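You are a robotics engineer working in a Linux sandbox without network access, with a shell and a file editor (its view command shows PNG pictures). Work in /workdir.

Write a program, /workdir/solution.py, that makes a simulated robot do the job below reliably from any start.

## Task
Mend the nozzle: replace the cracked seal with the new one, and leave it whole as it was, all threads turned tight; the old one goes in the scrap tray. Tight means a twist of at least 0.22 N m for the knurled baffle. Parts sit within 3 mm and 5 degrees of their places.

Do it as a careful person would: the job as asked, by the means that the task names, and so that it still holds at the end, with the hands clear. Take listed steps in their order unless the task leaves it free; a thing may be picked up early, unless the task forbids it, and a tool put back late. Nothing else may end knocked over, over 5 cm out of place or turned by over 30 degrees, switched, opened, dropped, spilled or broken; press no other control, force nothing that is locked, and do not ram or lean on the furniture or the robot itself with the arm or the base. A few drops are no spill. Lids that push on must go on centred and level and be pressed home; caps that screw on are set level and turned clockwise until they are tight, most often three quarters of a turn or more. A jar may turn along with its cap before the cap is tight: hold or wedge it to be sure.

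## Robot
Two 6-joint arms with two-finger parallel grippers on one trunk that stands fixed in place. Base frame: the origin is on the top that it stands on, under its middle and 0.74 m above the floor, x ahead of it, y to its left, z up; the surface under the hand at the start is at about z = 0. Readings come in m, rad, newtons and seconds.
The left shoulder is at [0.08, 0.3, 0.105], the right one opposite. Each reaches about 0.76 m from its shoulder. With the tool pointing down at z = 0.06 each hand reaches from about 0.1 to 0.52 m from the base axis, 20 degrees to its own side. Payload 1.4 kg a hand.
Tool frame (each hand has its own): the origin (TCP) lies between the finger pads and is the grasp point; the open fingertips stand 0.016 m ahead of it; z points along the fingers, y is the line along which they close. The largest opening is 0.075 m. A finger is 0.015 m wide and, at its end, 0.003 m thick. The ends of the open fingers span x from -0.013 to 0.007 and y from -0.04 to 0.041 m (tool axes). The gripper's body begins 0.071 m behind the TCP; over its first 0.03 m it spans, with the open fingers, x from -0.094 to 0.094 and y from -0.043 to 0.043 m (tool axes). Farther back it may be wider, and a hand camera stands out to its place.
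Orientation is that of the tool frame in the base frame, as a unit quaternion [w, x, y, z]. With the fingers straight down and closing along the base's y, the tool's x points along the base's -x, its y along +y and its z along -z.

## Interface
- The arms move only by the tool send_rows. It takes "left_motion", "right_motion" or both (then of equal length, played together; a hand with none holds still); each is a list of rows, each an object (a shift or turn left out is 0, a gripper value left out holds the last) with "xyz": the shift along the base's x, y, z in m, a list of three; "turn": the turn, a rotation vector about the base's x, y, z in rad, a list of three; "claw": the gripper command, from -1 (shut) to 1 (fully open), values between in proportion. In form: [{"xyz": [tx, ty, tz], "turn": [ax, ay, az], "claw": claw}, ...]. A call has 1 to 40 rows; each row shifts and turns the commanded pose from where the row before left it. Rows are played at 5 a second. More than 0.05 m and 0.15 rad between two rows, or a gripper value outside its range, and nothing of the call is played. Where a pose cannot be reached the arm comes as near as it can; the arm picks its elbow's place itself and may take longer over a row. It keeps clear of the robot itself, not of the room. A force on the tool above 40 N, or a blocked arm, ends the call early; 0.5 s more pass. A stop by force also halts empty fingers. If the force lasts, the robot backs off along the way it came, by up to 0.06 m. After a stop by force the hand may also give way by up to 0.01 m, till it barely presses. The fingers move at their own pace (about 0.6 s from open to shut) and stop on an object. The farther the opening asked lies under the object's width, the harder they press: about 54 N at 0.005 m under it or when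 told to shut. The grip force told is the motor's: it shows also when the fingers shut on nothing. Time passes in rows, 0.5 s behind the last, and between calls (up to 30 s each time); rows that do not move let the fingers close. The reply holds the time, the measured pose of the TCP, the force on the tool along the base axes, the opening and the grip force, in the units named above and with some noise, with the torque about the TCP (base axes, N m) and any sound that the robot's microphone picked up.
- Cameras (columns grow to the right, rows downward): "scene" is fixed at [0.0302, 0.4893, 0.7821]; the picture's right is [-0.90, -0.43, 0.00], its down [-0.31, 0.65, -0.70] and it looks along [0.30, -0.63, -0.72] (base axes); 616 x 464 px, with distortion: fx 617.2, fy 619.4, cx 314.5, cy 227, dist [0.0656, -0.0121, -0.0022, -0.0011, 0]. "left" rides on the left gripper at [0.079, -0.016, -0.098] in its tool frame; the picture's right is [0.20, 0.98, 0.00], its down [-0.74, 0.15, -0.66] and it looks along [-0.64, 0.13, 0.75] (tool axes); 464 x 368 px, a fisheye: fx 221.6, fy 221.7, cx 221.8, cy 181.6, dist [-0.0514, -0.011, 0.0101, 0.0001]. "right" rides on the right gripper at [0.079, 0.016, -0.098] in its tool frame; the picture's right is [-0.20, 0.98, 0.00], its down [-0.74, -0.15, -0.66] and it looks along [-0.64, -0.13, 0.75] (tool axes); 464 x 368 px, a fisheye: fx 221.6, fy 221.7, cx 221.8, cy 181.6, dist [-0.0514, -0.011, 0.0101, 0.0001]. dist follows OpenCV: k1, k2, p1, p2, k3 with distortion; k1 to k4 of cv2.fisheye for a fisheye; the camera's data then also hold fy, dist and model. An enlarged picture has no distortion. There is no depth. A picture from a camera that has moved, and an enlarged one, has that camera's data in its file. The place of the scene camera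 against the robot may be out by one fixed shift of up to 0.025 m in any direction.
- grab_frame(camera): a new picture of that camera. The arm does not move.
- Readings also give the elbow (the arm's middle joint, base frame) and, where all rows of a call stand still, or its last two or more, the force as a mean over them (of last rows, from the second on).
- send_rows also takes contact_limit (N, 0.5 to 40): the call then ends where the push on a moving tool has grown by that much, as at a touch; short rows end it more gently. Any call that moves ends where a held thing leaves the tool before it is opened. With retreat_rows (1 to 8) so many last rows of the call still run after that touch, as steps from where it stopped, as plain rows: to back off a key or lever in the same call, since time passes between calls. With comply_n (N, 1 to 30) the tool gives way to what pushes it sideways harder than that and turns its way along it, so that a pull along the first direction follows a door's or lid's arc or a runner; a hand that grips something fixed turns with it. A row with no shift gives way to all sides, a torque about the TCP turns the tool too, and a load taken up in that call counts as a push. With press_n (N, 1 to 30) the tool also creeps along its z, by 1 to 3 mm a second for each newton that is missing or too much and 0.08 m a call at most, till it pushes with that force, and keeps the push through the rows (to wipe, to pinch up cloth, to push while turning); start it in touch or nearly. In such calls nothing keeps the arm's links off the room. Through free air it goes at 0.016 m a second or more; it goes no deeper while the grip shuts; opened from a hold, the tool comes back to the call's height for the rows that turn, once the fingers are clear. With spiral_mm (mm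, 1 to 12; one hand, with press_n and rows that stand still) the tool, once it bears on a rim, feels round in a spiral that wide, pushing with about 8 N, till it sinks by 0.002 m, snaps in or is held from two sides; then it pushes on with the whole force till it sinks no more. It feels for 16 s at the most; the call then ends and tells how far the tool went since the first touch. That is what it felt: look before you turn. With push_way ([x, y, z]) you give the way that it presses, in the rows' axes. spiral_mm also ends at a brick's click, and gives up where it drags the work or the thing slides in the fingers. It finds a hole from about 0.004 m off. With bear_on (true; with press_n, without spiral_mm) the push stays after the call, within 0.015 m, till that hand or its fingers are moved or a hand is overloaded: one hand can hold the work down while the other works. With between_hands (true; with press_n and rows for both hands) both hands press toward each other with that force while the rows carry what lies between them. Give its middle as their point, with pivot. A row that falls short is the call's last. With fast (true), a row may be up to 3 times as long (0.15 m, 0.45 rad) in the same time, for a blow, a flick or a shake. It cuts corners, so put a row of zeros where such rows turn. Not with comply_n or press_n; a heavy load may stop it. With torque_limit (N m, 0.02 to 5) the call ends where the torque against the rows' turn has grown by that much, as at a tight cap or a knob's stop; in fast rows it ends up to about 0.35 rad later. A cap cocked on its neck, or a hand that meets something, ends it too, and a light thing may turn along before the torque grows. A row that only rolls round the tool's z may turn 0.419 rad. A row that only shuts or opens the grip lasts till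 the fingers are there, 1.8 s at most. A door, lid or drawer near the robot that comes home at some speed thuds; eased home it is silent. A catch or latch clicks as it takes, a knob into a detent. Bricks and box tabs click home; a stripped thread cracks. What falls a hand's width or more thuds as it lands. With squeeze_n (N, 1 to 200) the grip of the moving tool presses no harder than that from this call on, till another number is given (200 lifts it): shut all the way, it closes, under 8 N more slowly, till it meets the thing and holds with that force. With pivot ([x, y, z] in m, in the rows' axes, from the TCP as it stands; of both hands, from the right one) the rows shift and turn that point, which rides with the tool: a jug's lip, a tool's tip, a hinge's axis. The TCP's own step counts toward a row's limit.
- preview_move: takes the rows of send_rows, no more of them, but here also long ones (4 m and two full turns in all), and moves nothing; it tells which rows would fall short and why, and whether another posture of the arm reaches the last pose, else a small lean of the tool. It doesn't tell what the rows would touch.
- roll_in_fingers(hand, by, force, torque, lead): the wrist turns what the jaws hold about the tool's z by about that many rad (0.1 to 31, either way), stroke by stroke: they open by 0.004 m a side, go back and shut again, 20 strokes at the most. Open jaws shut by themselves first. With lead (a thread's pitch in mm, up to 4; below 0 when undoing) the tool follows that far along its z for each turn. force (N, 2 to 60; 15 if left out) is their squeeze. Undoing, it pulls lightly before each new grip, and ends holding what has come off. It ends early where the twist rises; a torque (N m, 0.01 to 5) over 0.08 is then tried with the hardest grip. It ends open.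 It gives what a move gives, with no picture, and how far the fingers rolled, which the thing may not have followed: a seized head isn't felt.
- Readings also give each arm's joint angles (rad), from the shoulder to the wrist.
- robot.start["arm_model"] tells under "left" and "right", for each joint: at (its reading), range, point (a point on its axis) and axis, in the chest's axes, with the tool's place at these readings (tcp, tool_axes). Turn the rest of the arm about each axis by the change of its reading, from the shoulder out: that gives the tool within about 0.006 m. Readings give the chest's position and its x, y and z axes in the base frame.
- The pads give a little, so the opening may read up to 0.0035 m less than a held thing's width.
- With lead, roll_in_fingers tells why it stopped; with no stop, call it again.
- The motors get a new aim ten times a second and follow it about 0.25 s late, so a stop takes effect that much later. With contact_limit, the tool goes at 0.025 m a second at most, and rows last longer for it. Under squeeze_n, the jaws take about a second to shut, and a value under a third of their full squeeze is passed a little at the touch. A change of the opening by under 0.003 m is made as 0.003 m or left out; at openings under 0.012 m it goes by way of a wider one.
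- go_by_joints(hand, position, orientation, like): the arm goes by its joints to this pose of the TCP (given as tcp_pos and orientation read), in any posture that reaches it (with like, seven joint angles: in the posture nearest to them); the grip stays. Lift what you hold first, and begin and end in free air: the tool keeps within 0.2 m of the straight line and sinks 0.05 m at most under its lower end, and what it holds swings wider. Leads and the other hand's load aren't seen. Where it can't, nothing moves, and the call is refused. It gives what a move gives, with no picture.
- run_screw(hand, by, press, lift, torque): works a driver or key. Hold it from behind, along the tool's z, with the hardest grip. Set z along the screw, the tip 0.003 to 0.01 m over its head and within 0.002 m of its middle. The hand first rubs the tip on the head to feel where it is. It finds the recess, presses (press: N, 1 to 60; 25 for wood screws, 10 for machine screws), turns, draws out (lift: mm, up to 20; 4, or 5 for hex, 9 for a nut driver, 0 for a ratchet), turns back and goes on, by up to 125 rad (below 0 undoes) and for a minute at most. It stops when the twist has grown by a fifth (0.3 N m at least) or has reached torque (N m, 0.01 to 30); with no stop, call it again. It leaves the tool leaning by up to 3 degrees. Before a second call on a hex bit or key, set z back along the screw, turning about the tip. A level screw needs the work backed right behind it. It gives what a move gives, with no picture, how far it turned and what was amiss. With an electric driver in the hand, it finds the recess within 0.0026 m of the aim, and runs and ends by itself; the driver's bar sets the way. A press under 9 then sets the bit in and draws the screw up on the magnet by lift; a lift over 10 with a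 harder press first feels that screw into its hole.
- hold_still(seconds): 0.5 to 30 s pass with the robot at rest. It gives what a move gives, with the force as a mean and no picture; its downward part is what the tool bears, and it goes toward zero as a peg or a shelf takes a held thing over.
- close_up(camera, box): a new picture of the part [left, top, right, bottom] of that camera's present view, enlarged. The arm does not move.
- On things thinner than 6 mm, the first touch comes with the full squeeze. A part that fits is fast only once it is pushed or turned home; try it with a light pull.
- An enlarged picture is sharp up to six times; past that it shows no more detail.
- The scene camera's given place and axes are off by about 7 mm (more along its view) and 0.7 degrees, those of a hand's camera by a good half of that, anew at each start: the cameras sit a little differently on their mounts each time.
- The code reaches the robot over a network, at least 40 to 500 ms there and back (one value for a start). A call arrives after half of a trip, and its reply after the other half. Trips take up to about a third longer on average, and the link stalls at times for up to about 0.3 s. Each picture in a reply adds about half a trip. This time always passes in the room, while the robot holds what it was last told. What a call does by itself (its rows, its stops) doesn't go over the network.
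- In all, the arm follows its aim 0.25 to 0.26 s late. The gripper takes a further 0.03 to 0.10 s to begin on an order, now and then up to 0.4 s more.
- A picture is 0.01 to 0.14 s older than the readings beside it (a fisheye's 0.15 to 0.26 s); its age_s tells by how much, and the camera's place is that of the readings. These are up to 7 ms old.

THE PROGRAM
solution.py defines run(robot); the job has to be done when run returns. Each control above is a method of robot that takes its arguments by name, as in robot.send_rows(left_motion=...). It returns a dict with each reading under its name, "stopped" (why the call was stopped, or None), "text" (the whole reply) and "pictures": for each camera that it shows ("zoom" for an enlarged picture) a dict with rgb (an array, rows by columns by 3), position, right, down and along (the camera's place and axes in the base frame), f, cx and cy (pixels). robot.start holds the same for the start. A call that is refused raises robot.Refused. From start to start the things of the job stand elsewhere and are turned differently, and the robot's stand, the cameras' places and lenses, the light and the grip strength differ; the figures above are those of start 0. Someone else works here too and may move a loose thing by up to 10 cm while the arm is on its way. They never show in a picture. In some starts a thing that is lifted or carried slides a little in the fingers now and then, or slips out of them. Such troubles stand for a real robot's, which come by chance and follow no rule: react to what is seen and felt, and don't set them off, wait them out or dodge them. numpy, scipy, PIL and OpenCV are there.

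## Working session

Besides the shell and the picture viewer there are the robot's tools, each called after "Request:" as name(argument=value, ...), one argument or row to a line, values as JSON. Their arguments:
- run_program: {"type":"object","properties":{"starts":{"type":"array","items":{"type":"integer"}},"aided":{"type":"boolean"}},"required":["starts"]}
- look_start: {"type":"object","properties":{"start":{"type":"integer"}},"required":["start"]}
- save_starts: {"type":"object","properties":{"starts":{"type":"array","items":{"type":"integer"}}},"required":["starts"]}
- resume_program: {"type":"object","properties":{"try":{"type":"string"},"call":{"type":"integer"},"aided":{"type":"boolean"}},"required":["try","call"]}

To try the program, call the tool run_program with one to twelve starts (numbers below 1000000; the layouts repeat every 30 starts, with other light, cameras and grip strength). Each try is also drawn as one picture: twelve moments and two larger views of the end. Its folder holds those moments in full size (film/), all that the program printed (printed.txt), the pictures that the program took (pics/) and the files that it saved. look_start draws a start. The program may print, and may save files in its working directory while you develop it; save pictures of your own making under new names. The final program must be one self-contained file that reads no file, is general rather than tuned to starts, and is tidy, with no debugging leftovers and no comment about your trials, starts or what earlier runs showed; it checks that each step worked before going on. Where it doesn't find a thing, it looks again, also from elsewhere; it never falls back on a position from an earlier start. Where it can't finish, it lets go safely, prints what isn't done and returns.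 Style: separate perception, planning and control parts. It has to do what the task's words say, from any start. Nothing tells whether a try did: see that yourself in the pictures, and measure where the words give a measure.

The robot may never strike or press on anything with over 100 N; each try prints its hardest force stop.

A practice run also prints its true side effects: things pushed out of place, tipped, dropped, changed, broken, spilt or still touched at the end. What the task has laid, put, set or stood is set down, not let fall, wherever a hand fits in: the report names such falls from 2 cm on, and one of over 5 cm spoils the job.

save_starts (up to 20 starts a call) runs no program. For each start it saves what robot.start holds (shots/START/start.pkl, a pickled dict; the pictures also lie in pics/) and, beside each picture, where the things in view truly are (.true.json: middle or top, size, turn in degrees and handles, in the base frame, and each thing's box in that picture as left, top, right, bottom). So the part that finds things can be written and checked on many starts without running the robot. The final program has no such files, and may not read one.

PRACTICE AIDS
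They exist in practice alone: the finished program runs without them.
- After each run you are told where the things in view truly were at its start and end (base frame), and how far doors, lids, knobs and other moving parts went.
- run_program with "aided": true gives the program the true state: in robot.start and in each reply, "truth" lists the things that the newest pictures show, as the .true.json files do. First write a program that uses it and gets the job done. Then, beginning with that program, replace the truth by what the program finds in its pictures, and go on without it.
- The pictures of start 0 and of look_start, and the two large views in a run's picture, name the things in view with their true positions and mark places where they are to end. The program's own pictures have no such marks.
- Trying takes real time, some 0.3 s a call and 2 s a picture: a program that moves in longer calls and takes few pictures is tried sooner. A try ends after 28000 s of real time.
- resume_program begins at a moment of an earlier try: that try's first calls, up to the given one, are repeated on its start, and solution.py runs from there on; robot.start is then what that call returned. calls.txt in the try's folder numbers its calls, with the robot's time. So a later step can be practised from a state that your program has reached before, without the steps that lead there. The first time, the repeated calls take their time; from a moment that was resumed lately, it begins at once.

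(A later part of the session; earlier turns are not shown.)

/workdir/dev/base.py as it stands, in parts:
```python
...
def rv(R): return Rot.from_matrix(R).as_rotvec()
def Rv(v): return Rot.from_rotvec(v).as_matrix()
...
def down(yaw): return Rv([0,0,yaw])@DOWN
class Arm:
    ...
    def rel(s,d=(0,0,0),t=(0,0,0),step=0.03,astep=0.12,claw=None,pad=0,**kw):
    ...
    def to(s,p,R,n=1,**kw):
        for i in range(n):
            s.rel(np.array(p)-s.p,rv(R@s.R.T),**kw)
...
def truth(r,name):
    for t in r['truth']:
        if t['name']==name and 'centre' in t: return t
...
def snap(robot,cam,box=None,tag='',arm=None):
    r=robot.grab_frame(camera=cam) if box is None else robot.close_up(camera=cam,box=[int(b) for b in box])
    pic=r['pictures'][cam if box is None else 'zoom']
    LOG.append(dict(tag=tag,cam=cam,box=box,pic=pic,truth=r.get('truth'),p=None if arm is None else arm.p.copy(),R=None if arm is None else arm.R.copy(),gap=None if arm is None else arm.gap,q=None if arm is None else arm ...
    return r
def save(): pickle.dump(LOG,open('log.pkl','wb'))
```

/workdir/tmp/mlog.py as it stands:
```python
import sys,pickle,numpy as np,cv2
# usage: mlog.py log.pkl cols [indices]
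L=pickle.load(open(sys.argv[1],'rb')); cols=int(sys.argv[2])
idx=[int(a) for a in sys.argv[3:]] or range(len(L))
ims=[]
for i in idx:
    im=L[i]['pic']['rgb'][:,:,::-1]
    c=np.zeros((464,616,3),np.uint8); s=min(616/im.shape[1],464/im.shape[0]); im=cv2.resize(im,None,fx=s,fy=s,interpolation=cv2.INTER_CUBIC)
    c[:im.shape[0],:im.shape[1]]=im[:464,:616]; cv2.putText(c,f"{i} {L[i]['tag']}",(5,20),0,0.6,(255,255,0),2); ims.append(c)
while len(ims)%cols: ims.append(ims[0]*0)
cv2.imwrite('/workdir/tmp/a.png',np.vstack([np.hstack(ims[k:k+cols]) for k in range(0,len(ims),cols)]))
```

View /workdir/tmp/a.png

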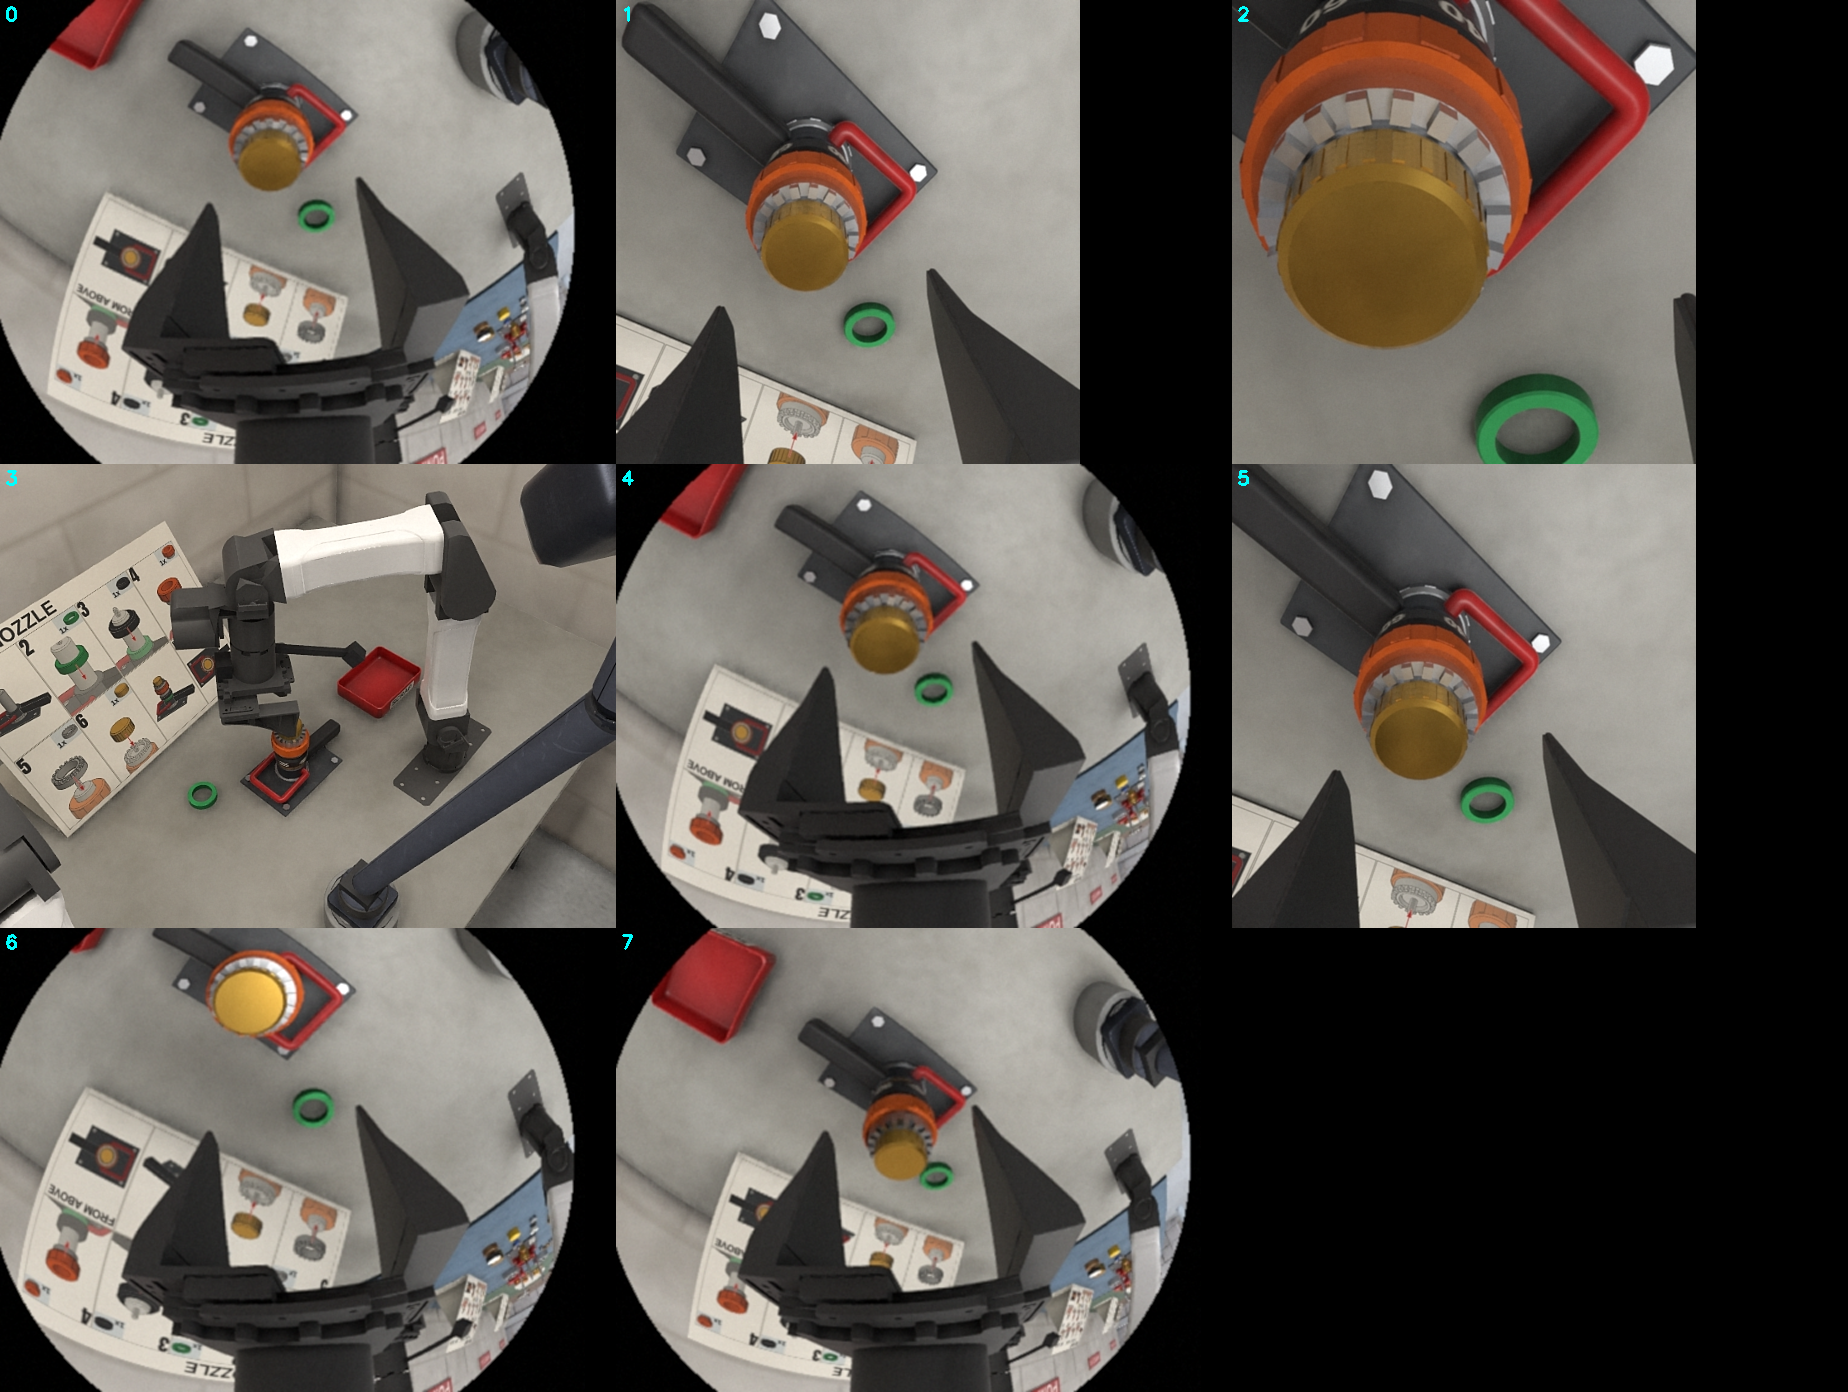

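```bash
cd /workdir; cat >> dev/base.py <<'E'
def project(pic,P):
    P=np.atleast_2d(P)-pic['position']
    x,y,z=P@pic['right'],P@pic['down'],P@pic['along']
    f=pic['f']; fy=pic.get('fy',f); m=pic.get('model')
    if m=='fisheye':
        k=pic['dist']; r=np.hypot(x,y)+1e-12; t=np.arctan2(r,z)
        td=t*(1+k[0]*t**2+k[1]*t**4+k[2]*t**6+k[3]*t**8); u,v=td*x/r,td*y/r
    else:
        u,v=x/z,y/z
        if m=='radial':
            k=pic['dist']; r2=u*u+v*v; g=1+k[0]*r2+k[1]*r2**2+k[4]*r2**3
            u,v=u*g+2*k[2]*u*v+k[3]*(r2+2*u*u),v*g+k[2]*(r2+2*v*v)+2*k[3]*u*v
    return np.c_[pic['cx']+f*u,pic['cy']+fy*v]
E
cat > dev/e2.py <<'E'
def run(robot):
    N=np.array(truth(robot.start,'knurled baffle')['centre'])
    pic=robot.start['pictures']['scene']
    for z,w in ((0.05,110),(0.09,52),(0.03,52)):
        u,v=project(pic,[N[0],N[1],z])[0]
        snap(robot,'scene',[u-w,v-w*.75,u+w,v+w*.75])
    S=np.array(truth(robot.start,'new seal')['centre'])
    u,v=project(pic,S)[0]; w=52
    snap(robot,'scene',[u-w,v-w*.75,u+w,v+w*.75])
    save()
E
cat dev/base.py dev/e2.py > solution.py
```

```text
(no output)
```

Request:
run_program(
  starts=[16,3,10],
  aided=true,
)

```text
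start 16: the program ran to its end; ended at 0 s after 4 calls; force stops 0; side effects: none; picture: runs/005_start16/film.png
truly, at the start (base frame, m): new seal middle [0.194, 0.097, 0.006], turned 165.0 degrees; flow ring middle [0.23, -0.065, 0.054], turned -90.0 degrees; pattern sleeve middle [0.23, -0.065, 0.078], turned -90.0 degrees; toothed ring middle [0.23, -0.065, 0.1], turned -90.0 degrees; knurled baffle middle [0.23, -0.065, 0.114], turned -90.0 degrees; cracked seal middle [0.23, -0.065, 0.042], turned -90.0 degrees; scrap tray top [0.235, -0.305, 0.004], turned -90.0 degrees; scrap tray middle [0.235, -0.305, 0.015], turned -90.0 degrees; leaflet middle [0.512, -0.126, 0.133], turned -104.0 degrees
truly, at the end (base frame, m): new seal middle [0.194, 0.097, 0.006], turned 165.0 degrees; flow ring middle [0.23, -0.065, 0.054], turned -90.0 degrees; pattern sleeve middle [0.23, -0.065, 0.078], turned -90.0 degrees; toothed ring middle [0.23, -0.065, 0.1], turned -90.0 degrees; knurled baffle middle [0.23, -0.065, 0.114], turned -90.0 degrees; cracked seal middle [0.23, -0.065, 0.042], turned -90.0 degrees; scrap tray top [0.235, -0.305, 0.004], turned -90.0 degrees; scrap tray middle [0.235, -0.305, 0.015], turned -90.0 degrees; leaflet middle [0.512, -0.126, 0.133], turned -104.0 degrees

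start 3: the program ran to its end; ended at 1 s after 4 calls; force stops 0; side effects: none; picture: runs/005_start3/film.png
truly, at the start (base frame, m): new seal middle [0.161, 0.118, 0.006], turned 2.0 degrees; flow ring middle [0.315, -0.131, 0.054], turned -45.0 degrees; pattern sleeve middle [0.315, -0.131, 0.078], turned -45.0 degrees; toothed ring middle [0.315, -0.131, 0.1], turned -45.0 degrees; knurled baffle middle [0.315, -0.131, 0.114], turned -45.0 degrees; cracked seal middle [0.315, -0.131, 0.042], turned -45.0 degrees; scrap tray top [0.488, -0.297, 0.004], turned -45.0 degrees; scrap tray middle [0.488, -0.297, 0.015], turned -45.0 degrees; leaflet middle [0.476, -0.007, 0.133], turned -43.0 degrees
truly, at the end (base frame, m): new seal middle [0.161, 0.118, 0.006], turned 2.0 degrees; flow ring middle [0.315, -0.131, 0.054], turned -45.0 degrees; pattern sleeve middle [0.315, -0.131, 0.078], turned -45.0 degrees; toothed ring middle [0.315, -0.131, 0.1], turned -45.0 degrees; knurled baffle middle [0.315, -0.131, 0.114], turned -45.0 degrees; cracked seal middle [0.315, -0.131, 0.042], turned -45.0 degrees; scrap tray top [0.488, -0.297, 0.004], turned -45.0 degrees; scrap tray middle [0.488, -0.297, 0.015], turned -45.0 degrees; leaflet middle [0.476, -0.007, 0.133], turned -43.0 degrees

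start 10: the program ran to its end; ended at 1 s after 4 calls; force stops 0; side effects: none; picture: runs/005_start10/film.png
truly, at the start (base frame, m): new seal middle [0.325, 0.156, 0.006], turned -56.0 degrees; flow ring middle [0.28, -0.065, 0.054], turned -90.0 degrees; pattern sleeve middle [0.28, -0.065, 0.078], turned -90.0 degrees; toothed ring middle [0.28, -0.065, 0.1], turned -90.0 degrees; knurled baffle middle [0.28, -0.065, 0.114], turned -90.0 degrees; cracked seal middle [0.28, -0.065, 0.042], turned -90.0 degrees; scrap tray top [0.285, -0.305, 0.004], turned -90.0 degrees; scrap tray middle [0.285, -0.305, 0.015], turned -90.0 degrees; leaflet middle [0.534, -0.071, 0.133], turned -97.0 degrees
truly, at the end (base frame, m): new seal middle [0.325, 0.156, 0.006], turned -56.0 degrees; flow ring middle [0.28, -0.065, 0.054], turned -90.0 degrees; pattern sleeve middle [0.28, -0.065, 0.078], turned -90.0 degrees; toothed ring middle [0.28, -0.065, 0.1], turned -90.0 degrees; knurled baffle middle [0.28, -0.065, 0.114], turned -90.0 degrees; cracked seal middle [0.28, -0.065, 0.042], turned -90.0 degrees; scrap tray top [0.285, -0.305, 0.004], turned -90.0 degrees; scrap tray middle [0.285, -0.305, 0.015], turned -90.0 degrees; leaflet middle [0.534, -0.071, 0.133], turned -97.0 degrees
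```

```bash
cd /workdir; python3 -c "
import pickle
A=pickle.load(open('runs/005_start16/log.pkl','rb'));B=pickle.load(open('runs/005_start3/log.pkl','rb'));C=pickle.load(open('runs/005_start10/log.pkl','rb'))
L=[A[0],A[1],A[2],B[0],C[0],A[3]]
pickle.dump(L,open('tmp/l.pkl','wb'))
for l in L: print({k:v for k,v in l['pic'].items() if k!='rgb'})
"; python3 tmp/mlog.py tmp/l.pkl 3
```

```text
{'position': array([0.1386, 0.7622, 0.3387]), 'right': array([-0.996 , -0.0897,  0.    ]), 'down': array([-0.0192,  0.2136, -0.9767]), 'along': array([ 0.0877, -0.9728, -0.2144]), 'f': 1749.4, 'cx': 342.5, 'cy': 25.8, 'age_s': 0.076}
{'position': array([0.1386, 0.7622, 0.3387]), 'right': array([-0.996 , -0.0897,  0.    ]), 'down': array([-0.0192,  0.2136, -0.9767]), 'along': array([ 0.0877, -0.9728, -0.2144]), 'f': 3696.2, 'cx': 381.8, 'cy': -40.7, 'age_s': 0.129}
{'position': array([0.1386, 0.7622, 0.3387]), 'right': array([-0.996 , -0.0897,  0.    ]), 'down': array([-0.0192,  0.2136, -0.9767]), 'along': array([ 0.0877, -0.9728, -0.2144]), 'f': 3696.2, 'cx': 381.8, 'cy': -282.4, 'age_s': 0.106}
{'position': array([-0.4164, -0.0767,  0.494 ]), 'right': array([-0.0864, -0.9963,  0.    ]), 'down': array([-0.4075,  0.0353, -0.9125]), 'along': array([ 0.9091, -0.0788, -0.409 ]), 'f': 1618.0, 'cx': 325.9, 'cy': 31.5, 'age_s': 0.054}
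{'position': array([-0.0282,  0.0283,  0.9686]), 'right': array([-0.2352, -0.9719,  0.    ]), 'down': array([-0.9174,  0.222 , -0.3303]), 'along': array([ 0.321 , -0.0777, -0.9439]), 'f': 1748.8, 'cx': 275.7, 'cy': 232.0, 'age_s': 0.086}
{'position': array([0.1386, 0.7622, 0.3387]), 'right': array([-0.996 , -0.0897,  0.    ]), 'down': array([-0.0192,  0.2136, -0.9767]), 'along': array([ 0.0877, -0.9728, -0.2144]), 'f': 3702.0, 'cx': 287.0, 'cy': -695.3, 'age_s': 0.073}
```

View /workdir/tmp/a.png

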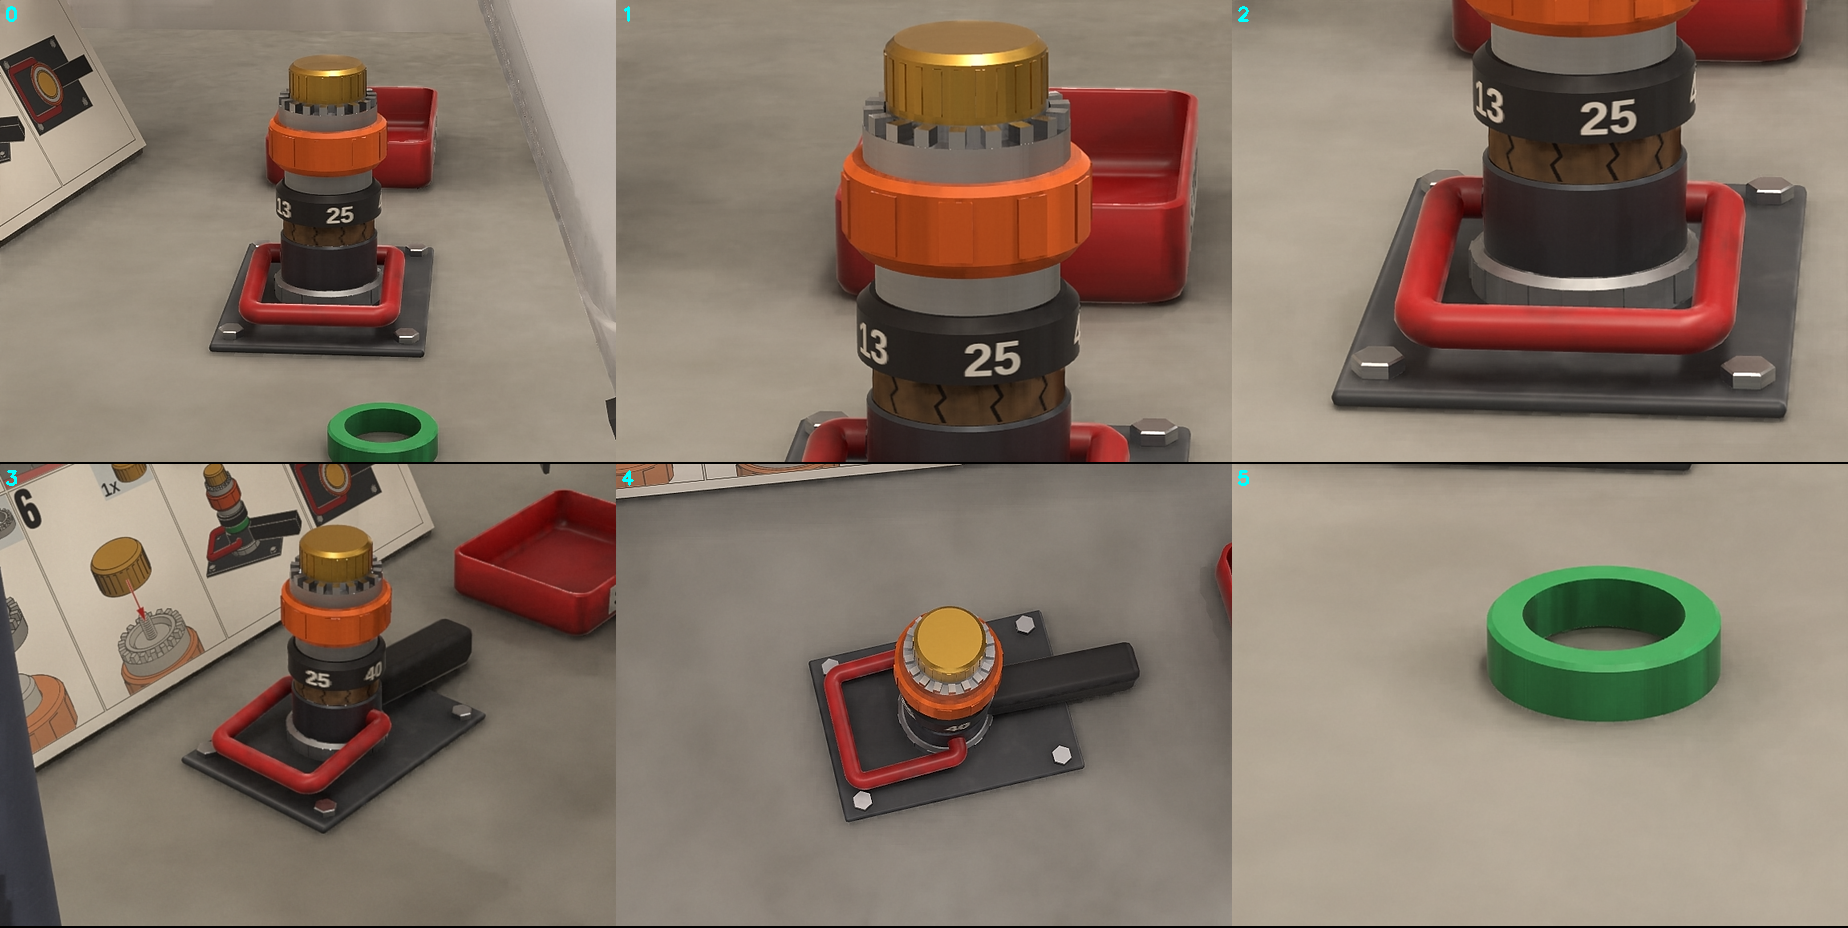

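```bash
cd /workdir; cat > tmp/tri.py <<'E'
import sys; sys.path.insert(0,'dev')
from base import *
from scipy.optimize import least_squares
L=pickle.load(open('tmp/l.pkl','rb'))
# view: (pic, nozzle xy, yaw)
V={0:(L[0]['pic'],(0.23,-0.065),-90),2:(L[2]['pic'],(0.23,-0.065),-90),1:(L[1]['pic'],(0.23,-0.065),-90),3:(L[3]['pic'],(0.315,-0.131),-45),4:(L[4]['pic'],(0.28,-0.065),-90)}
grp={0:0,1:0,2:0,3:1,4:2}
off={0:(0,0),1:(616,0),2:(1232,0),3:(0,464),4:(616,464)}
obs={'top':{0:(327.5,64.5),1:(965.5,41),3:(335.5,540),4:(948.5,635)},
'b--':{2:(1750,366.5),3:(325,805.5),4:(862.5,800)},
'b-+':{2:(1377,357),3:(206,745),4:(830,665)},
'b+-':{2:(1768,185),3:(461.5,709),4:(1062,755)},
'b++':{2:(1445,178),4:(1025,624)},
'p--':{2:(1786,405),3:(324.5,827),4:(847,820)},
'p-+':{2:(1333,393),3:(182,757),4:(809,661)},
'p+-':{2:(1806,186),3:(485,713),4:(1084,766)},
'bail--':{2:(1712,327),3:(309,782),4:(856,781)},
'bail-+':{2:(1420,322),3:(223,742),4:(834,675)},
'g-':{3:(471,631),4:(1138,677)},'g+':{3:(447,619),4:(1131,643)}}
names=list(obs)
def res(x):
    out=[]; P={n:x[18+3*i:21+3*i] for i,n in enumerate(names)}
    for n in names:
        for v,px in obs[n].items():
            pic,xy,yaw=V[v]; g=x[6*grp[v]:6*grp[v]+6]
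            W=Rv(g[3:])@Rv([0,0,np.radians(yaw)])@P[n]+np.array([*xy,0])+g[:3]
            out+=list(project(pic,W)[0]-(np.array(px)-off[v]))
    out+=list(x[:18]/np.tile([.02,.02,.02,.012,.012,.012],3))
    out+=list((P['top']-[0,0,0.122])/1e-4)
    out+=[(P[n][2]-0.004)/0.001 for n in names if n[0]=='p']
    return out
x=np.zeros(18+3*len(names)); s=least_squares(res,x); print(s.x[:18].reshape(3,6)); print(np.sqrt(np.mean(s.fun**2)))
for i,n in enumerate(names): print(n,(s.x[18+3*i:21+3*i]*1000).round(1))
E
python3 tmp/tri.py; grep -h -o '"name": "gauge rest"[^}]*' shots/21/pics/*.true.json shots/27/pics/*.true.json; python3 -c "
import pickle
for l in pickle.load(open('runs/004_start29/log.pkl','rb'))[:3]: print(l['box'],{k:(v if k!='rgb' else v.shape) for k,v in l['pic'].items()})"
```

```text
[[-0.0096  0.0035  0.0158 -0.0027 -0.0016  0.0125]
 [ 0.0206 -0.016   0.0084 -0.0034 -0.0024 -0.0051]
 [ 0.0004 -0.0124  0.0104 -0.0052  0.0081 -0.0073]]
0.6217047998860936
top [  0.  -0. 122.]
b-- [-58.  -42.3   8. ]
b-+ [-58.2  40.9   7.8]
b+- [ 58.7 -42.1   8.6]
b++ [58.4 39.8  8.2]
p-- [-68.6 -50.6   3.8]
p-+ [-69.3  48.9   3.5]
p+- [ 69.5 -51.2   4.7]
bail-- [-59.7 -33.7  17.9]
bail-+ [-57.   31.1  15.6]
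g- [109.3 -12.5  26.1]
g+ [111.3   7.4  26.4]
"name": "gauge rest", "centre": [0.275, 0.7, 0.01], "size": [0.056, 0.056, 0.02], "yaw": -90.0, "tilt": 0, "foot_top_z": [0.0, 0.02], "box": [441, 96, 452, 123]
"name": "gauge rest", "centre": [0.275, 0.7, 0.01], "size": [0.056, 0.056, 0.02], "yaw": -90.0, "tilt": 0, "foot_top_z": [0.0, 0.02]
"name": "gauge rest", "centre": [0.275, 0.7, 0.01], "size": [0.056, 0.056, 0.02], "yaw": -90.0, "tilt": 0, "foot_top_z": [0.0, 0.02]
"name": "gauge rest", "centre": [0.325, 0.7, 0.01], "size": [0.056, 0.056, 0.02], "yaw": -90.0, "tilt": 0, "foot_top_z": [0.0, 0.02], "box": [431, 96, 455, 140]
"name": "gauge rest", "centre": [0.325, 0.7, 0.01], "size": [0.056, 0.056, 0.02], "yaw": -90.0, "tilt": 0, "foot_top_z": [0.0, 0.02]
"name": "gauge rest", "centre": [0.325, 0.7, 0.01], "size": [0.056, 0.056, 0.02], "yaw": -90.0, "tilt": 0, "foot_top_z": [0.0, 0.02]
None {'position': array([ 0.1657, -0.1626,  0.2631]), 'right': array([-5.870e-01,  8.095e-01, -2.000e-04]), 'down': array([0.61  , 0.4425, 0.6574]), 'along': array([ 0.5323,  0.3858, -0.7535]), 'f': 221.6, 'cx': 221.8, 'cy': 181.6, 'fy': 221.7, 'dist': array([-0.0514, -0.011 ,  0.0101,  0.0001]), 'model': 'fisheye', 'age_s': 0.196, 'rgb': (368, 464, 3)}
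[132, 40, 332, 240] {'position': array([ 0.1657, -0.1626,  0.2631]), 'right': array([-5.870e-01,  8.095e-01, -2.000e-04]), 'down': array([0.61  , 0.4425, 0.6574]), 'along': array([ 0.5323,  0.3858, -0.7535]), 'f': 380.3, 'cx': 202.3, 'cy': 342.4, 'age_s': 0.179, 'rgb': (464, 464, 3)}
[182, 80, 282, 180] {'position': array([ 0.1657, -0.1626,  0.2631]), 'right': array([-5.870e-01,  8.096e-01, -2.000e-04]), 'down': array([0.6099, 0.4425, 0.6574]), 'along': array([ 0.5323,  0.3858, -0.7535]), 'f': 911.0, 'cx': 182.7, 'cy': 470.6, 'age_s': 0.195, 'rgb': (464, 464, 3)}
```

```bash
cd /workdir; cat > dev/vis.py <<'E'
from scipy.ndimage import map_coordinates
def pose(R=np.eye(3),p=(0,0,0)):
    T=np.eye(4); T[:3,:3]=R; T[:3,3]=p; return T
def inv(T): return pose(T[:3,:3].T,-T[:3,:3].T@T[:3,3])
def apply(T,P): return np.asarray(P)@T[:3,:3].T+T[:3,3]
def twist(x): return pose(Rv(x[3:]),x[:3])
def untwist(T): return np.r_[T[:3,3],rv(T[:3,:3])]
def unit(v): return v/(np.linalg.norm(v,axis=-1,keepdims=True)+1e-12)
class View:
    def __init__(s,pic):
        s.pic=pic; s.rgb=pic['rgb']; s.h,s.w=s.rgb.shape[:2]
        U,_,Vt=np.linalg.svd(np.c_[pic['right'],pic['down'],pic['along']])
        s.T=pose(U@Vt,pic['position'])
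        s.lens=dict(pic,position=np.zeros(3),right=np.eye(3)[0],down=np.eye(3)[1],along=np.eye(3)[2])
        im=cv2.GaussianBlur(s.rgb.astype(np.float32),(0,0),0.7)
        ref=np.median(im.reshape(-1,3),0)
        s.im=im/ref
    def px(s,P): return project(s.lens,P)
    def sample(s,uv):
        uv=np.asarray(uv,np.float32); sh=uv.shape[:-1]; f=uv.reshape(-1,2)
        return np.stack([map_coordinates(s.im[:,:,c],[f[:,1],f[:,0]],order=1,mode='nearest') for c in range(3)],-1).reshape(*sh,3)
ANY=(0,0,0); DARK=(-.577,-.577,-.577); RED=(.816,-.408,-.408); ORANGE=(.75,-.1,-.65); GOLD=(.5,.3,-.8); GREEN=(-.65,.75,-.1)
def line(a,b,r,out,cue,step=0.004):
    """rows: centre(3) tangent(3) radius outward(3) cue(3)"""
    a,b=np.array(a,float),np.array(b,float); n=max(2,int(np.linalg.norm(b-a)/step))
    C=a+np.linspace(0.5/n,1-0.5/n,n)[:,None]*(b-a)
    return np.c_[C,np.tile(unit(b-a),(n,1)),np.full(n,r),np.tile(out,(n,1)),np.tile(cue,(n,1))]
def hits_cyl(eye,P,r,z0,z1):
    d=P-eye
    a=d[:,0]**2+d[:,1]**2+1e-15; b=eye[0]*d[:,0]+eye[1]*d[:,1]; c=eye[0]**2+eye[1]**2-r*r
    disc=b*b-a*c; sq=np.sqrt(np.maximum(disc,0))
    dz=np.where(abs(d[:,2])<1e-9,1e-9,d[:,2]); ta,tb=(z0-eye[2])/dz,(z1-eye[2])/dz
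    lo=np.maximum(np.maximum((-b-sq)/a,np.minimum(ta,tb)),0); hi=np.minimum(np.minimum((-b+sq)/a,np.maximum(ta,tb)),1)
    return (disc>0)&(hi>lo)
def hits_box(eye,P,lo,hi):
    d=P-eye; d=np.where(abs(d)<1e-9,1e-9,d); ta,tb=(np.array(lo)-eye)/d,(np.array(hi)-eye)/d
    return np.minimum(np.maximum(ta,tb).min(1),1)>np.maximum(np.minimum(ta,tb).max(1),0)
E
cat > dev/e3.py <<'E'
def run(robot):
    a=Arm(robot,'right')
    N=np.array(truth(robot.start,'knurled baffle')['centre'])
    yaw=np.arctan2(N[1]+0.3,N[0]-0.06); e=np.array([np.cos(yaw),np.sin(yaw),0]); t=np.array([-e[1],e[0],0])
    a.to([0.3,-0.28,0.165],down(0))
    def at(r,s,z,dy=0,tilt=(0,0)):
        p=N*[1,1,0]+r*e+s*t+[0,0,z]
        a.to(p,Rv(tilt[0]*e+tilt[1]*t)@down(yaw+dy),n=2); a.rel(pad=2)
        u,v=project(robot.grab_frame(camera='right')['pictures']['right'],N*[1,1,0]+[0,0,0.05])[0] if 0 else (0,0)
        snap(robot,'right',[122,15,332,225],arm=a)
    at(0,0,0.165); at(0,0,0.15); at(0,0,0.165); at(-0.04,0,0.16); at(0,0,0.16); at(0.02,0,0.16); at(0,0,0.16)
    at(0,0.03,0.16); at(0,0,0.16); at(0,-0.03,0.16); at(0,0,0.16); at(0,0,0.16,0.7); at(0,0,0.16,-0.7); at(0,0,0.16,-1.4)
    at(0,0,0.16,0,(0.15,0)); at(0,0,0.16,0,(-0.15,0)); at(0,0,0.16,0,(0,-0.15)); at(-0.08,0,0.16); at(-0.09,0,0.10); at(-0.09,0,0.06); at(-0.09,0,0.16)
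    a.to([0.3,-0.22,0.16],down(0))
    for c in (1,0.5,0.2,0,-1):
        a.rel(claw=c,pad=4); snap(robot,'right',[132,100,332,260],arm=a,tag=str(a.gap))
    snap(robot,'right',[202,140,272,195],arm=a,tag=str(a.gap))
    save()
E
cat dev/base.py dev/e3.py > solution.py
```

```text
(no output)
```

Request:
run_program(
  starts=[29,3,10],
)

```text
start 29: the program crashed; ended at 0 s after 0 calls; force stops 0; side effects: none; picture: runs/006_start29/film.png
truly, at the start (base frame, m): new seal middle [0.304, 0.012, 0.006], turned -11.0 degrees; flow ring middle [0.23, -0.115, 0.054], turned -90.0 degrees; pattern sleeve middle [0.23, -0.115, 0.078], turned -90.0 degrees; toothed ring middle [0.23, -0.115, 0.1], turned -90.0 degrees; knurled baffle middle [0.23, -0.115, 0.114], turned -90.0 degrees; cracked seal middle [0.23, -0.115, 0.042], turned -90.0 degrees; scrap tray top [0.235, -0.355, 0.004], turned -90.0 degrees; scrap tray middle [0.235, -0.355, 0.015], turned -90.0 degrees; leaflet middle [0.516, -0.011, 0.133], turned -85.0 degrees
truly, at the end (base frame, m): new seal middle [0.304, 0.012, 0.006], turned -11.0 degrees; flow ring middle [0.23, -0.115, 0.054], turned -90.0 degrees; pattern sleeve middle [0.23, -0.115, 0.078], turned -90.0 degrees; toothed ring middle [0.23, -0.115, 0.1], turned -90.0 degrees; knurled baffle middle [0.23, -0.115, 0.114], turned -90.0 degrees; cracked seal middle [0.23, -0.115, 0.042], turned -90.0 degrees; scrap tray top [0.235, -0.355, 0.004], turned -90.0 degrees; scrap tray middle [0.235, -0.355, 0.015], turned -90.0 degrees; leaflet middle [0.516, -0.011, 0.133], turned -85.0 degrees
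Traceback (most recent call last):
  File "solution.py", line 57, in run
    N=np.array(truth(robot.start,'knurled baffle')['centre'])
               ~~~~~^^^^^^^^^^^^^^^^^^^^^^^^^^^^^^
  File "solution.py", line 33, in truth
    for t in r['truth']:
             ~^^^^^^^^^
KeyError: 'truth'

start 3: the program crashed; ended at 0 s after 0 calls; force stops 0; side effects: none; picture: runs/006_start3/film.png
truly, at the start (base frame, m): new seal middle [0.161, 0.118, 0.006], turned 2.0 degrees; flow ring middle [0.315, -0.131, 0.054], turned -45.0 degrees; pattern sleeve middle [0.315, -0.131, 0.078], turned -45.0 degrees; toothed ring middle [0.315, -0.131, 0.1], turned -45.0 degrees; knurled baffle middle [0.315, -0.131, 0.114], turned -45.0 degrees; cracked seal middle [0.315, -0.131, 0.042], turned -45.0 degrees; scrap tray top [0.488, -0.297, 0.004], turned -45.0 degrees; scrap tray middle [0.488, -0.297, 0.015], turned -45.0 degrees; leaflet middle [0.476, -0.007, 0.133], turned -43.0 degrees
truly, at the end (base frame, m): new seal middle [0.161, 0.118, 0.006], turned 2.0 degrees; flow ring middle [0.315, -0.131, 0.054], turned -45.0 degrees; pattern sleeve middle [0.315, -0.131, 0.078], turned -45.0 degrees; toothed ring middle [0.315, -0.131, 0.1], turned -45.0 degrees; knurled baffle middle [0.315, -0.131, 0.114], turned -45.0 degrees; cracked seal middle [0.315, -0.131, 0.042], turned -45.0 degrees; scrap tray top [0.488, -0.297, 0.004], turned -45.0 degrees; scrap tray middle [0.488, -0.297, 0.015], turned -45.0 degrees; leaflet middle [0.476, -0.007, 0.133], turned -43.0 degrees
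Traceback (most recent call last):
  File "solution.py", line 57, in run
    N=np.array(truth(robot.start,'knurled baffle')['centre'])
               ~~~~~^^^^^^^^^^^^^^^^^^^^^^^^^^^^^^
  File "solution.py", line 33, in truth
    for t in r['truth']:
             ~^^^^^^^^^
KeyError: 'truth'

start 10: the program crashed; ended at 0 s after 0 calls; force stops 0; side effects: none; picture: runs/006_start10/film.png
truly, at the start (base frame, m): new seal middle [0.325, 0.156, 0.006], turned -56.0 degrees; flow ring middle [0.28, -0.065, 0.054], turned -90.0 degrees; pattern sleeve middle [0.28, -0.065, 0.078], turned -90.0 degrees; toothed ring middle [0.28, -0.065, 0.1], turned -90.0 degrees; knurled baffle middle [0.28, -0.065, 0.114], turned -90.0 degrees; cracked seal middle [0.28, -0.065, 0.042], turned -90.0 degrees; scrap tray top [0.285, -0.305, 0.004], turned -90.0 degrees; scrap tray middle [0.285, -0.305, 0.015], turned -90.0 degrees; leaflet middle [0.534, -0.071, 0.133], turned -97.0 degrees
truly, at the end (base frame, m): new seal middle [0.325, 0.156, 0.006], turned -56.0 degrees; flow ring middle [0.28, -0.065, 0.054], turned -90.0 degrees; pattern sleeve middle [0.28, -0.065, 0.078], turned -90.0 degrees; toothed ring middle [0.28, -0.065, 0.1], turned -90.0 degrees; knurled baffle middle [0.28, -0.065, 0.114], turned -90.0 degrees; cracked seal middle [0.28, -0.065, 0.042], turned -90.0 degrees; scrap tray top [0.285, -0.305, 0.004], turned -90.0 degrees; scrap tray middle [0.285, -0.305, 0.015], turned -90.0 degrees; leaflet middle [0.534, -0.071, 0.133], turned -97.0 degrees
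Traceback (most recent call last):
  File "solution.py", line 57, in run
    N=np.array(truth(robot.start,'knurled baffle')['centre'])
               ~~~~~^^^^^^^^^^^^^^^^^^^^^^^^^^^^^^
  File "solution.py", line 33, in truth
    for t in r['truth']:
             ~^^^^^^^^^
KeyError: 'truth'
```

```bash
cd /workdir; sed -i 's/at(-0.09,0,0.06)/at(-0.10,0,0.08)/' dev/e3.py; cat dev/base.py dev/e3.py > solution.py
```

```text
(no output)
```

Request:
run_program(
  starts=[29,3,10],
  aided=true,
)

```text
start 29: the program ran to its end; ended at 86 s after 97 calls; force stops 0; side effects: none; picture: runs/007_start29/film.png
truly, at the start (base frame, m): new seal middle [0.304, 0.012, 0.006], turned -11.0 degrees; flow ring middle [0.23, -0.115, 0.054], turned -90.0 degrees; pattern sleeve middle [0.23, -0.115, 0.078], turned -90.0 degrees; toothed ring middle [0.23, -0.115, 0.1], turned -90.0 degrees; knurled baffle middle [0.23, -0.115, 0.114], turned -90.0 degrees; cracked seal middle [0.23, -0.115, 0.042], turned -90.0 degrees; scrap tray top [0.235, -0.355, 0.004], turned -90.0 degrees; scrap tray middle [0.235, -0.355, 0.015], turned -90.0 degrees; leaflet middle [0.516, -0.011, 0.133], turned -85.0 degrees
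truly, at the end (base frame, m): new seal middle [0.304, 0.012, 0.006], turned -11.0 degrees; flow ring middle [0.23, -0.115, 0.054], turned -90.0 degrees; pattern sleeve middle [0.23, -0.115, 0.078], turned -90.0 degrees; toothed ring middle [0.23, -0.115, 0.1], turned -90.0 degrees; knurled baffle middle [0.23, -0.115, 0.114], turned -90.0 degrees; cracked seal middle [0.23, -0.115, 0.042], turned -90.0 degrees; scrap tray top [0.235, -0.355, 0.004], turned -90.0 degrees; scrap tray middle [0.235, -0.355, 0.015], turned -90.0 degrees; leaflet middle [0.516, -0.011, 0.133], turned -85.0 degrees

start 3: the program ran to its end; ended at 86 s after 97 calls; force stops 0; side effects: none; picture: runs/007_start3/film.png
truly, at the start (base frame, m): new seal middle [0.161, 0.118, 0.006], turned 2.0 degrees; flow ring middle [0.315, -0.131, 0.054], turned -45.0 degrees; pattern sleeve middle [0.315, -0.131, 0.078], turned -45.0 degrees; toothed ring middle [0.315, -0.131, 0.1], turned -45.0 degrees; knurled baffle middle [0.315, -0.131, 0.114], turned -45.0 degrees; cracked seal middle [0.315, -0.131, 0.042], turned -45.0 degrees; scrap tray top [0.488, -0.297, 0.004], turned -45.0 degrees; scrap tray middle [0.488, -0.297, 0.015], turned -45.0 degrees; leaflet middle [0.476, -0.007, 0.133], turned -43.0 degrees
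truly, at the end (base frame, m): new seal middle [0.161, 0.118, 0.006], turned 2.0 degrees; flow ring middle [0.315, -0.131, 0.054], turned -45.0 degrees; pattern sleeve middle [0.315, -0.131, 0.078], turned -45.0 degrees; toothed ring middle [0.315, -0.131, 0.1], turned -45.0 degrees; knurled baffle middle [0.315, -0.131, 0.114], turned -45.0 degrees; cracked seal middle [0.315, -0.131, 0.042], turned -45.0 degrees; scrap tray top [0.488, -0.297, 0.004], turned -45.0 degrees; leaflet middle [0.476, -0.007, 0.133], turned -43.0 degrees; scrap tray middle [0.488, -0.297, 0.015], turned -45.0 degrees

start 10: the program ran to its end; ended at 87 s after 97 calls; force stops 0; side effects: none; picture: runs/007_start10/film.png
truly, at the start (base frame, m): new seal middle [0.325, 0.156, 0.006], turned -56.0 degrees; flow ring middle [0.28, -0.065, 0.054], turned -90.0 degrees; pattern sleeve middle [0.28, -0.065, 0.078], turned -90.0 degrees; toothed ring middle [0.28, -0.065, 0.1], turned -90.0 degrees; knurled baffle middle [0.28, -0.065, 0.114], turned -90.0 degrees; cracked seal middle [0.28, -0.065, 0.042], turned -90.0 degrees; scrap tray top [0.285, -0.305, 0.004], turned -90.0 degrees; scrap tray middle [0.285, -0.305, 0.015], turned -90.0 degrees; leaflet middle [0.534, -0.071, 0.133], turned -97.0 degrees
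truly, at the end (base frame, m): new seal middle [0.325, 0.156, 0.006], turned -56.0 degrees; flow ring middle [0.28, -0.065, 0.054], turned -90.0 degrees; pattern sleeve middle [0.28, -0.065, 0.078], turned -90.0 degrees; toothed ring middle [0.28, -0.065, 0.1], turned -90.0 degrees; knurled baffle middle [0.28, -0.065, 0.114], turned -90.0 degrees; cracked seal middle [0.28, -0.065, 0.042], turned -90.0 degrees; scrap tray top [0.285, -0.305, 0.004], turned -90.0 degrees; scrap tray middle [0.285, -0.305, 0.015], turned -90.0 degrees; leaflet middle [0.534, -0.071, 0.133], turned -97.0 degrees
```

```bash
cd /workdir; python3 tmp/mlog.py runs/007_start3/log.pkl 3 4 13 19 21 24 26
```

```text
(no output)
```

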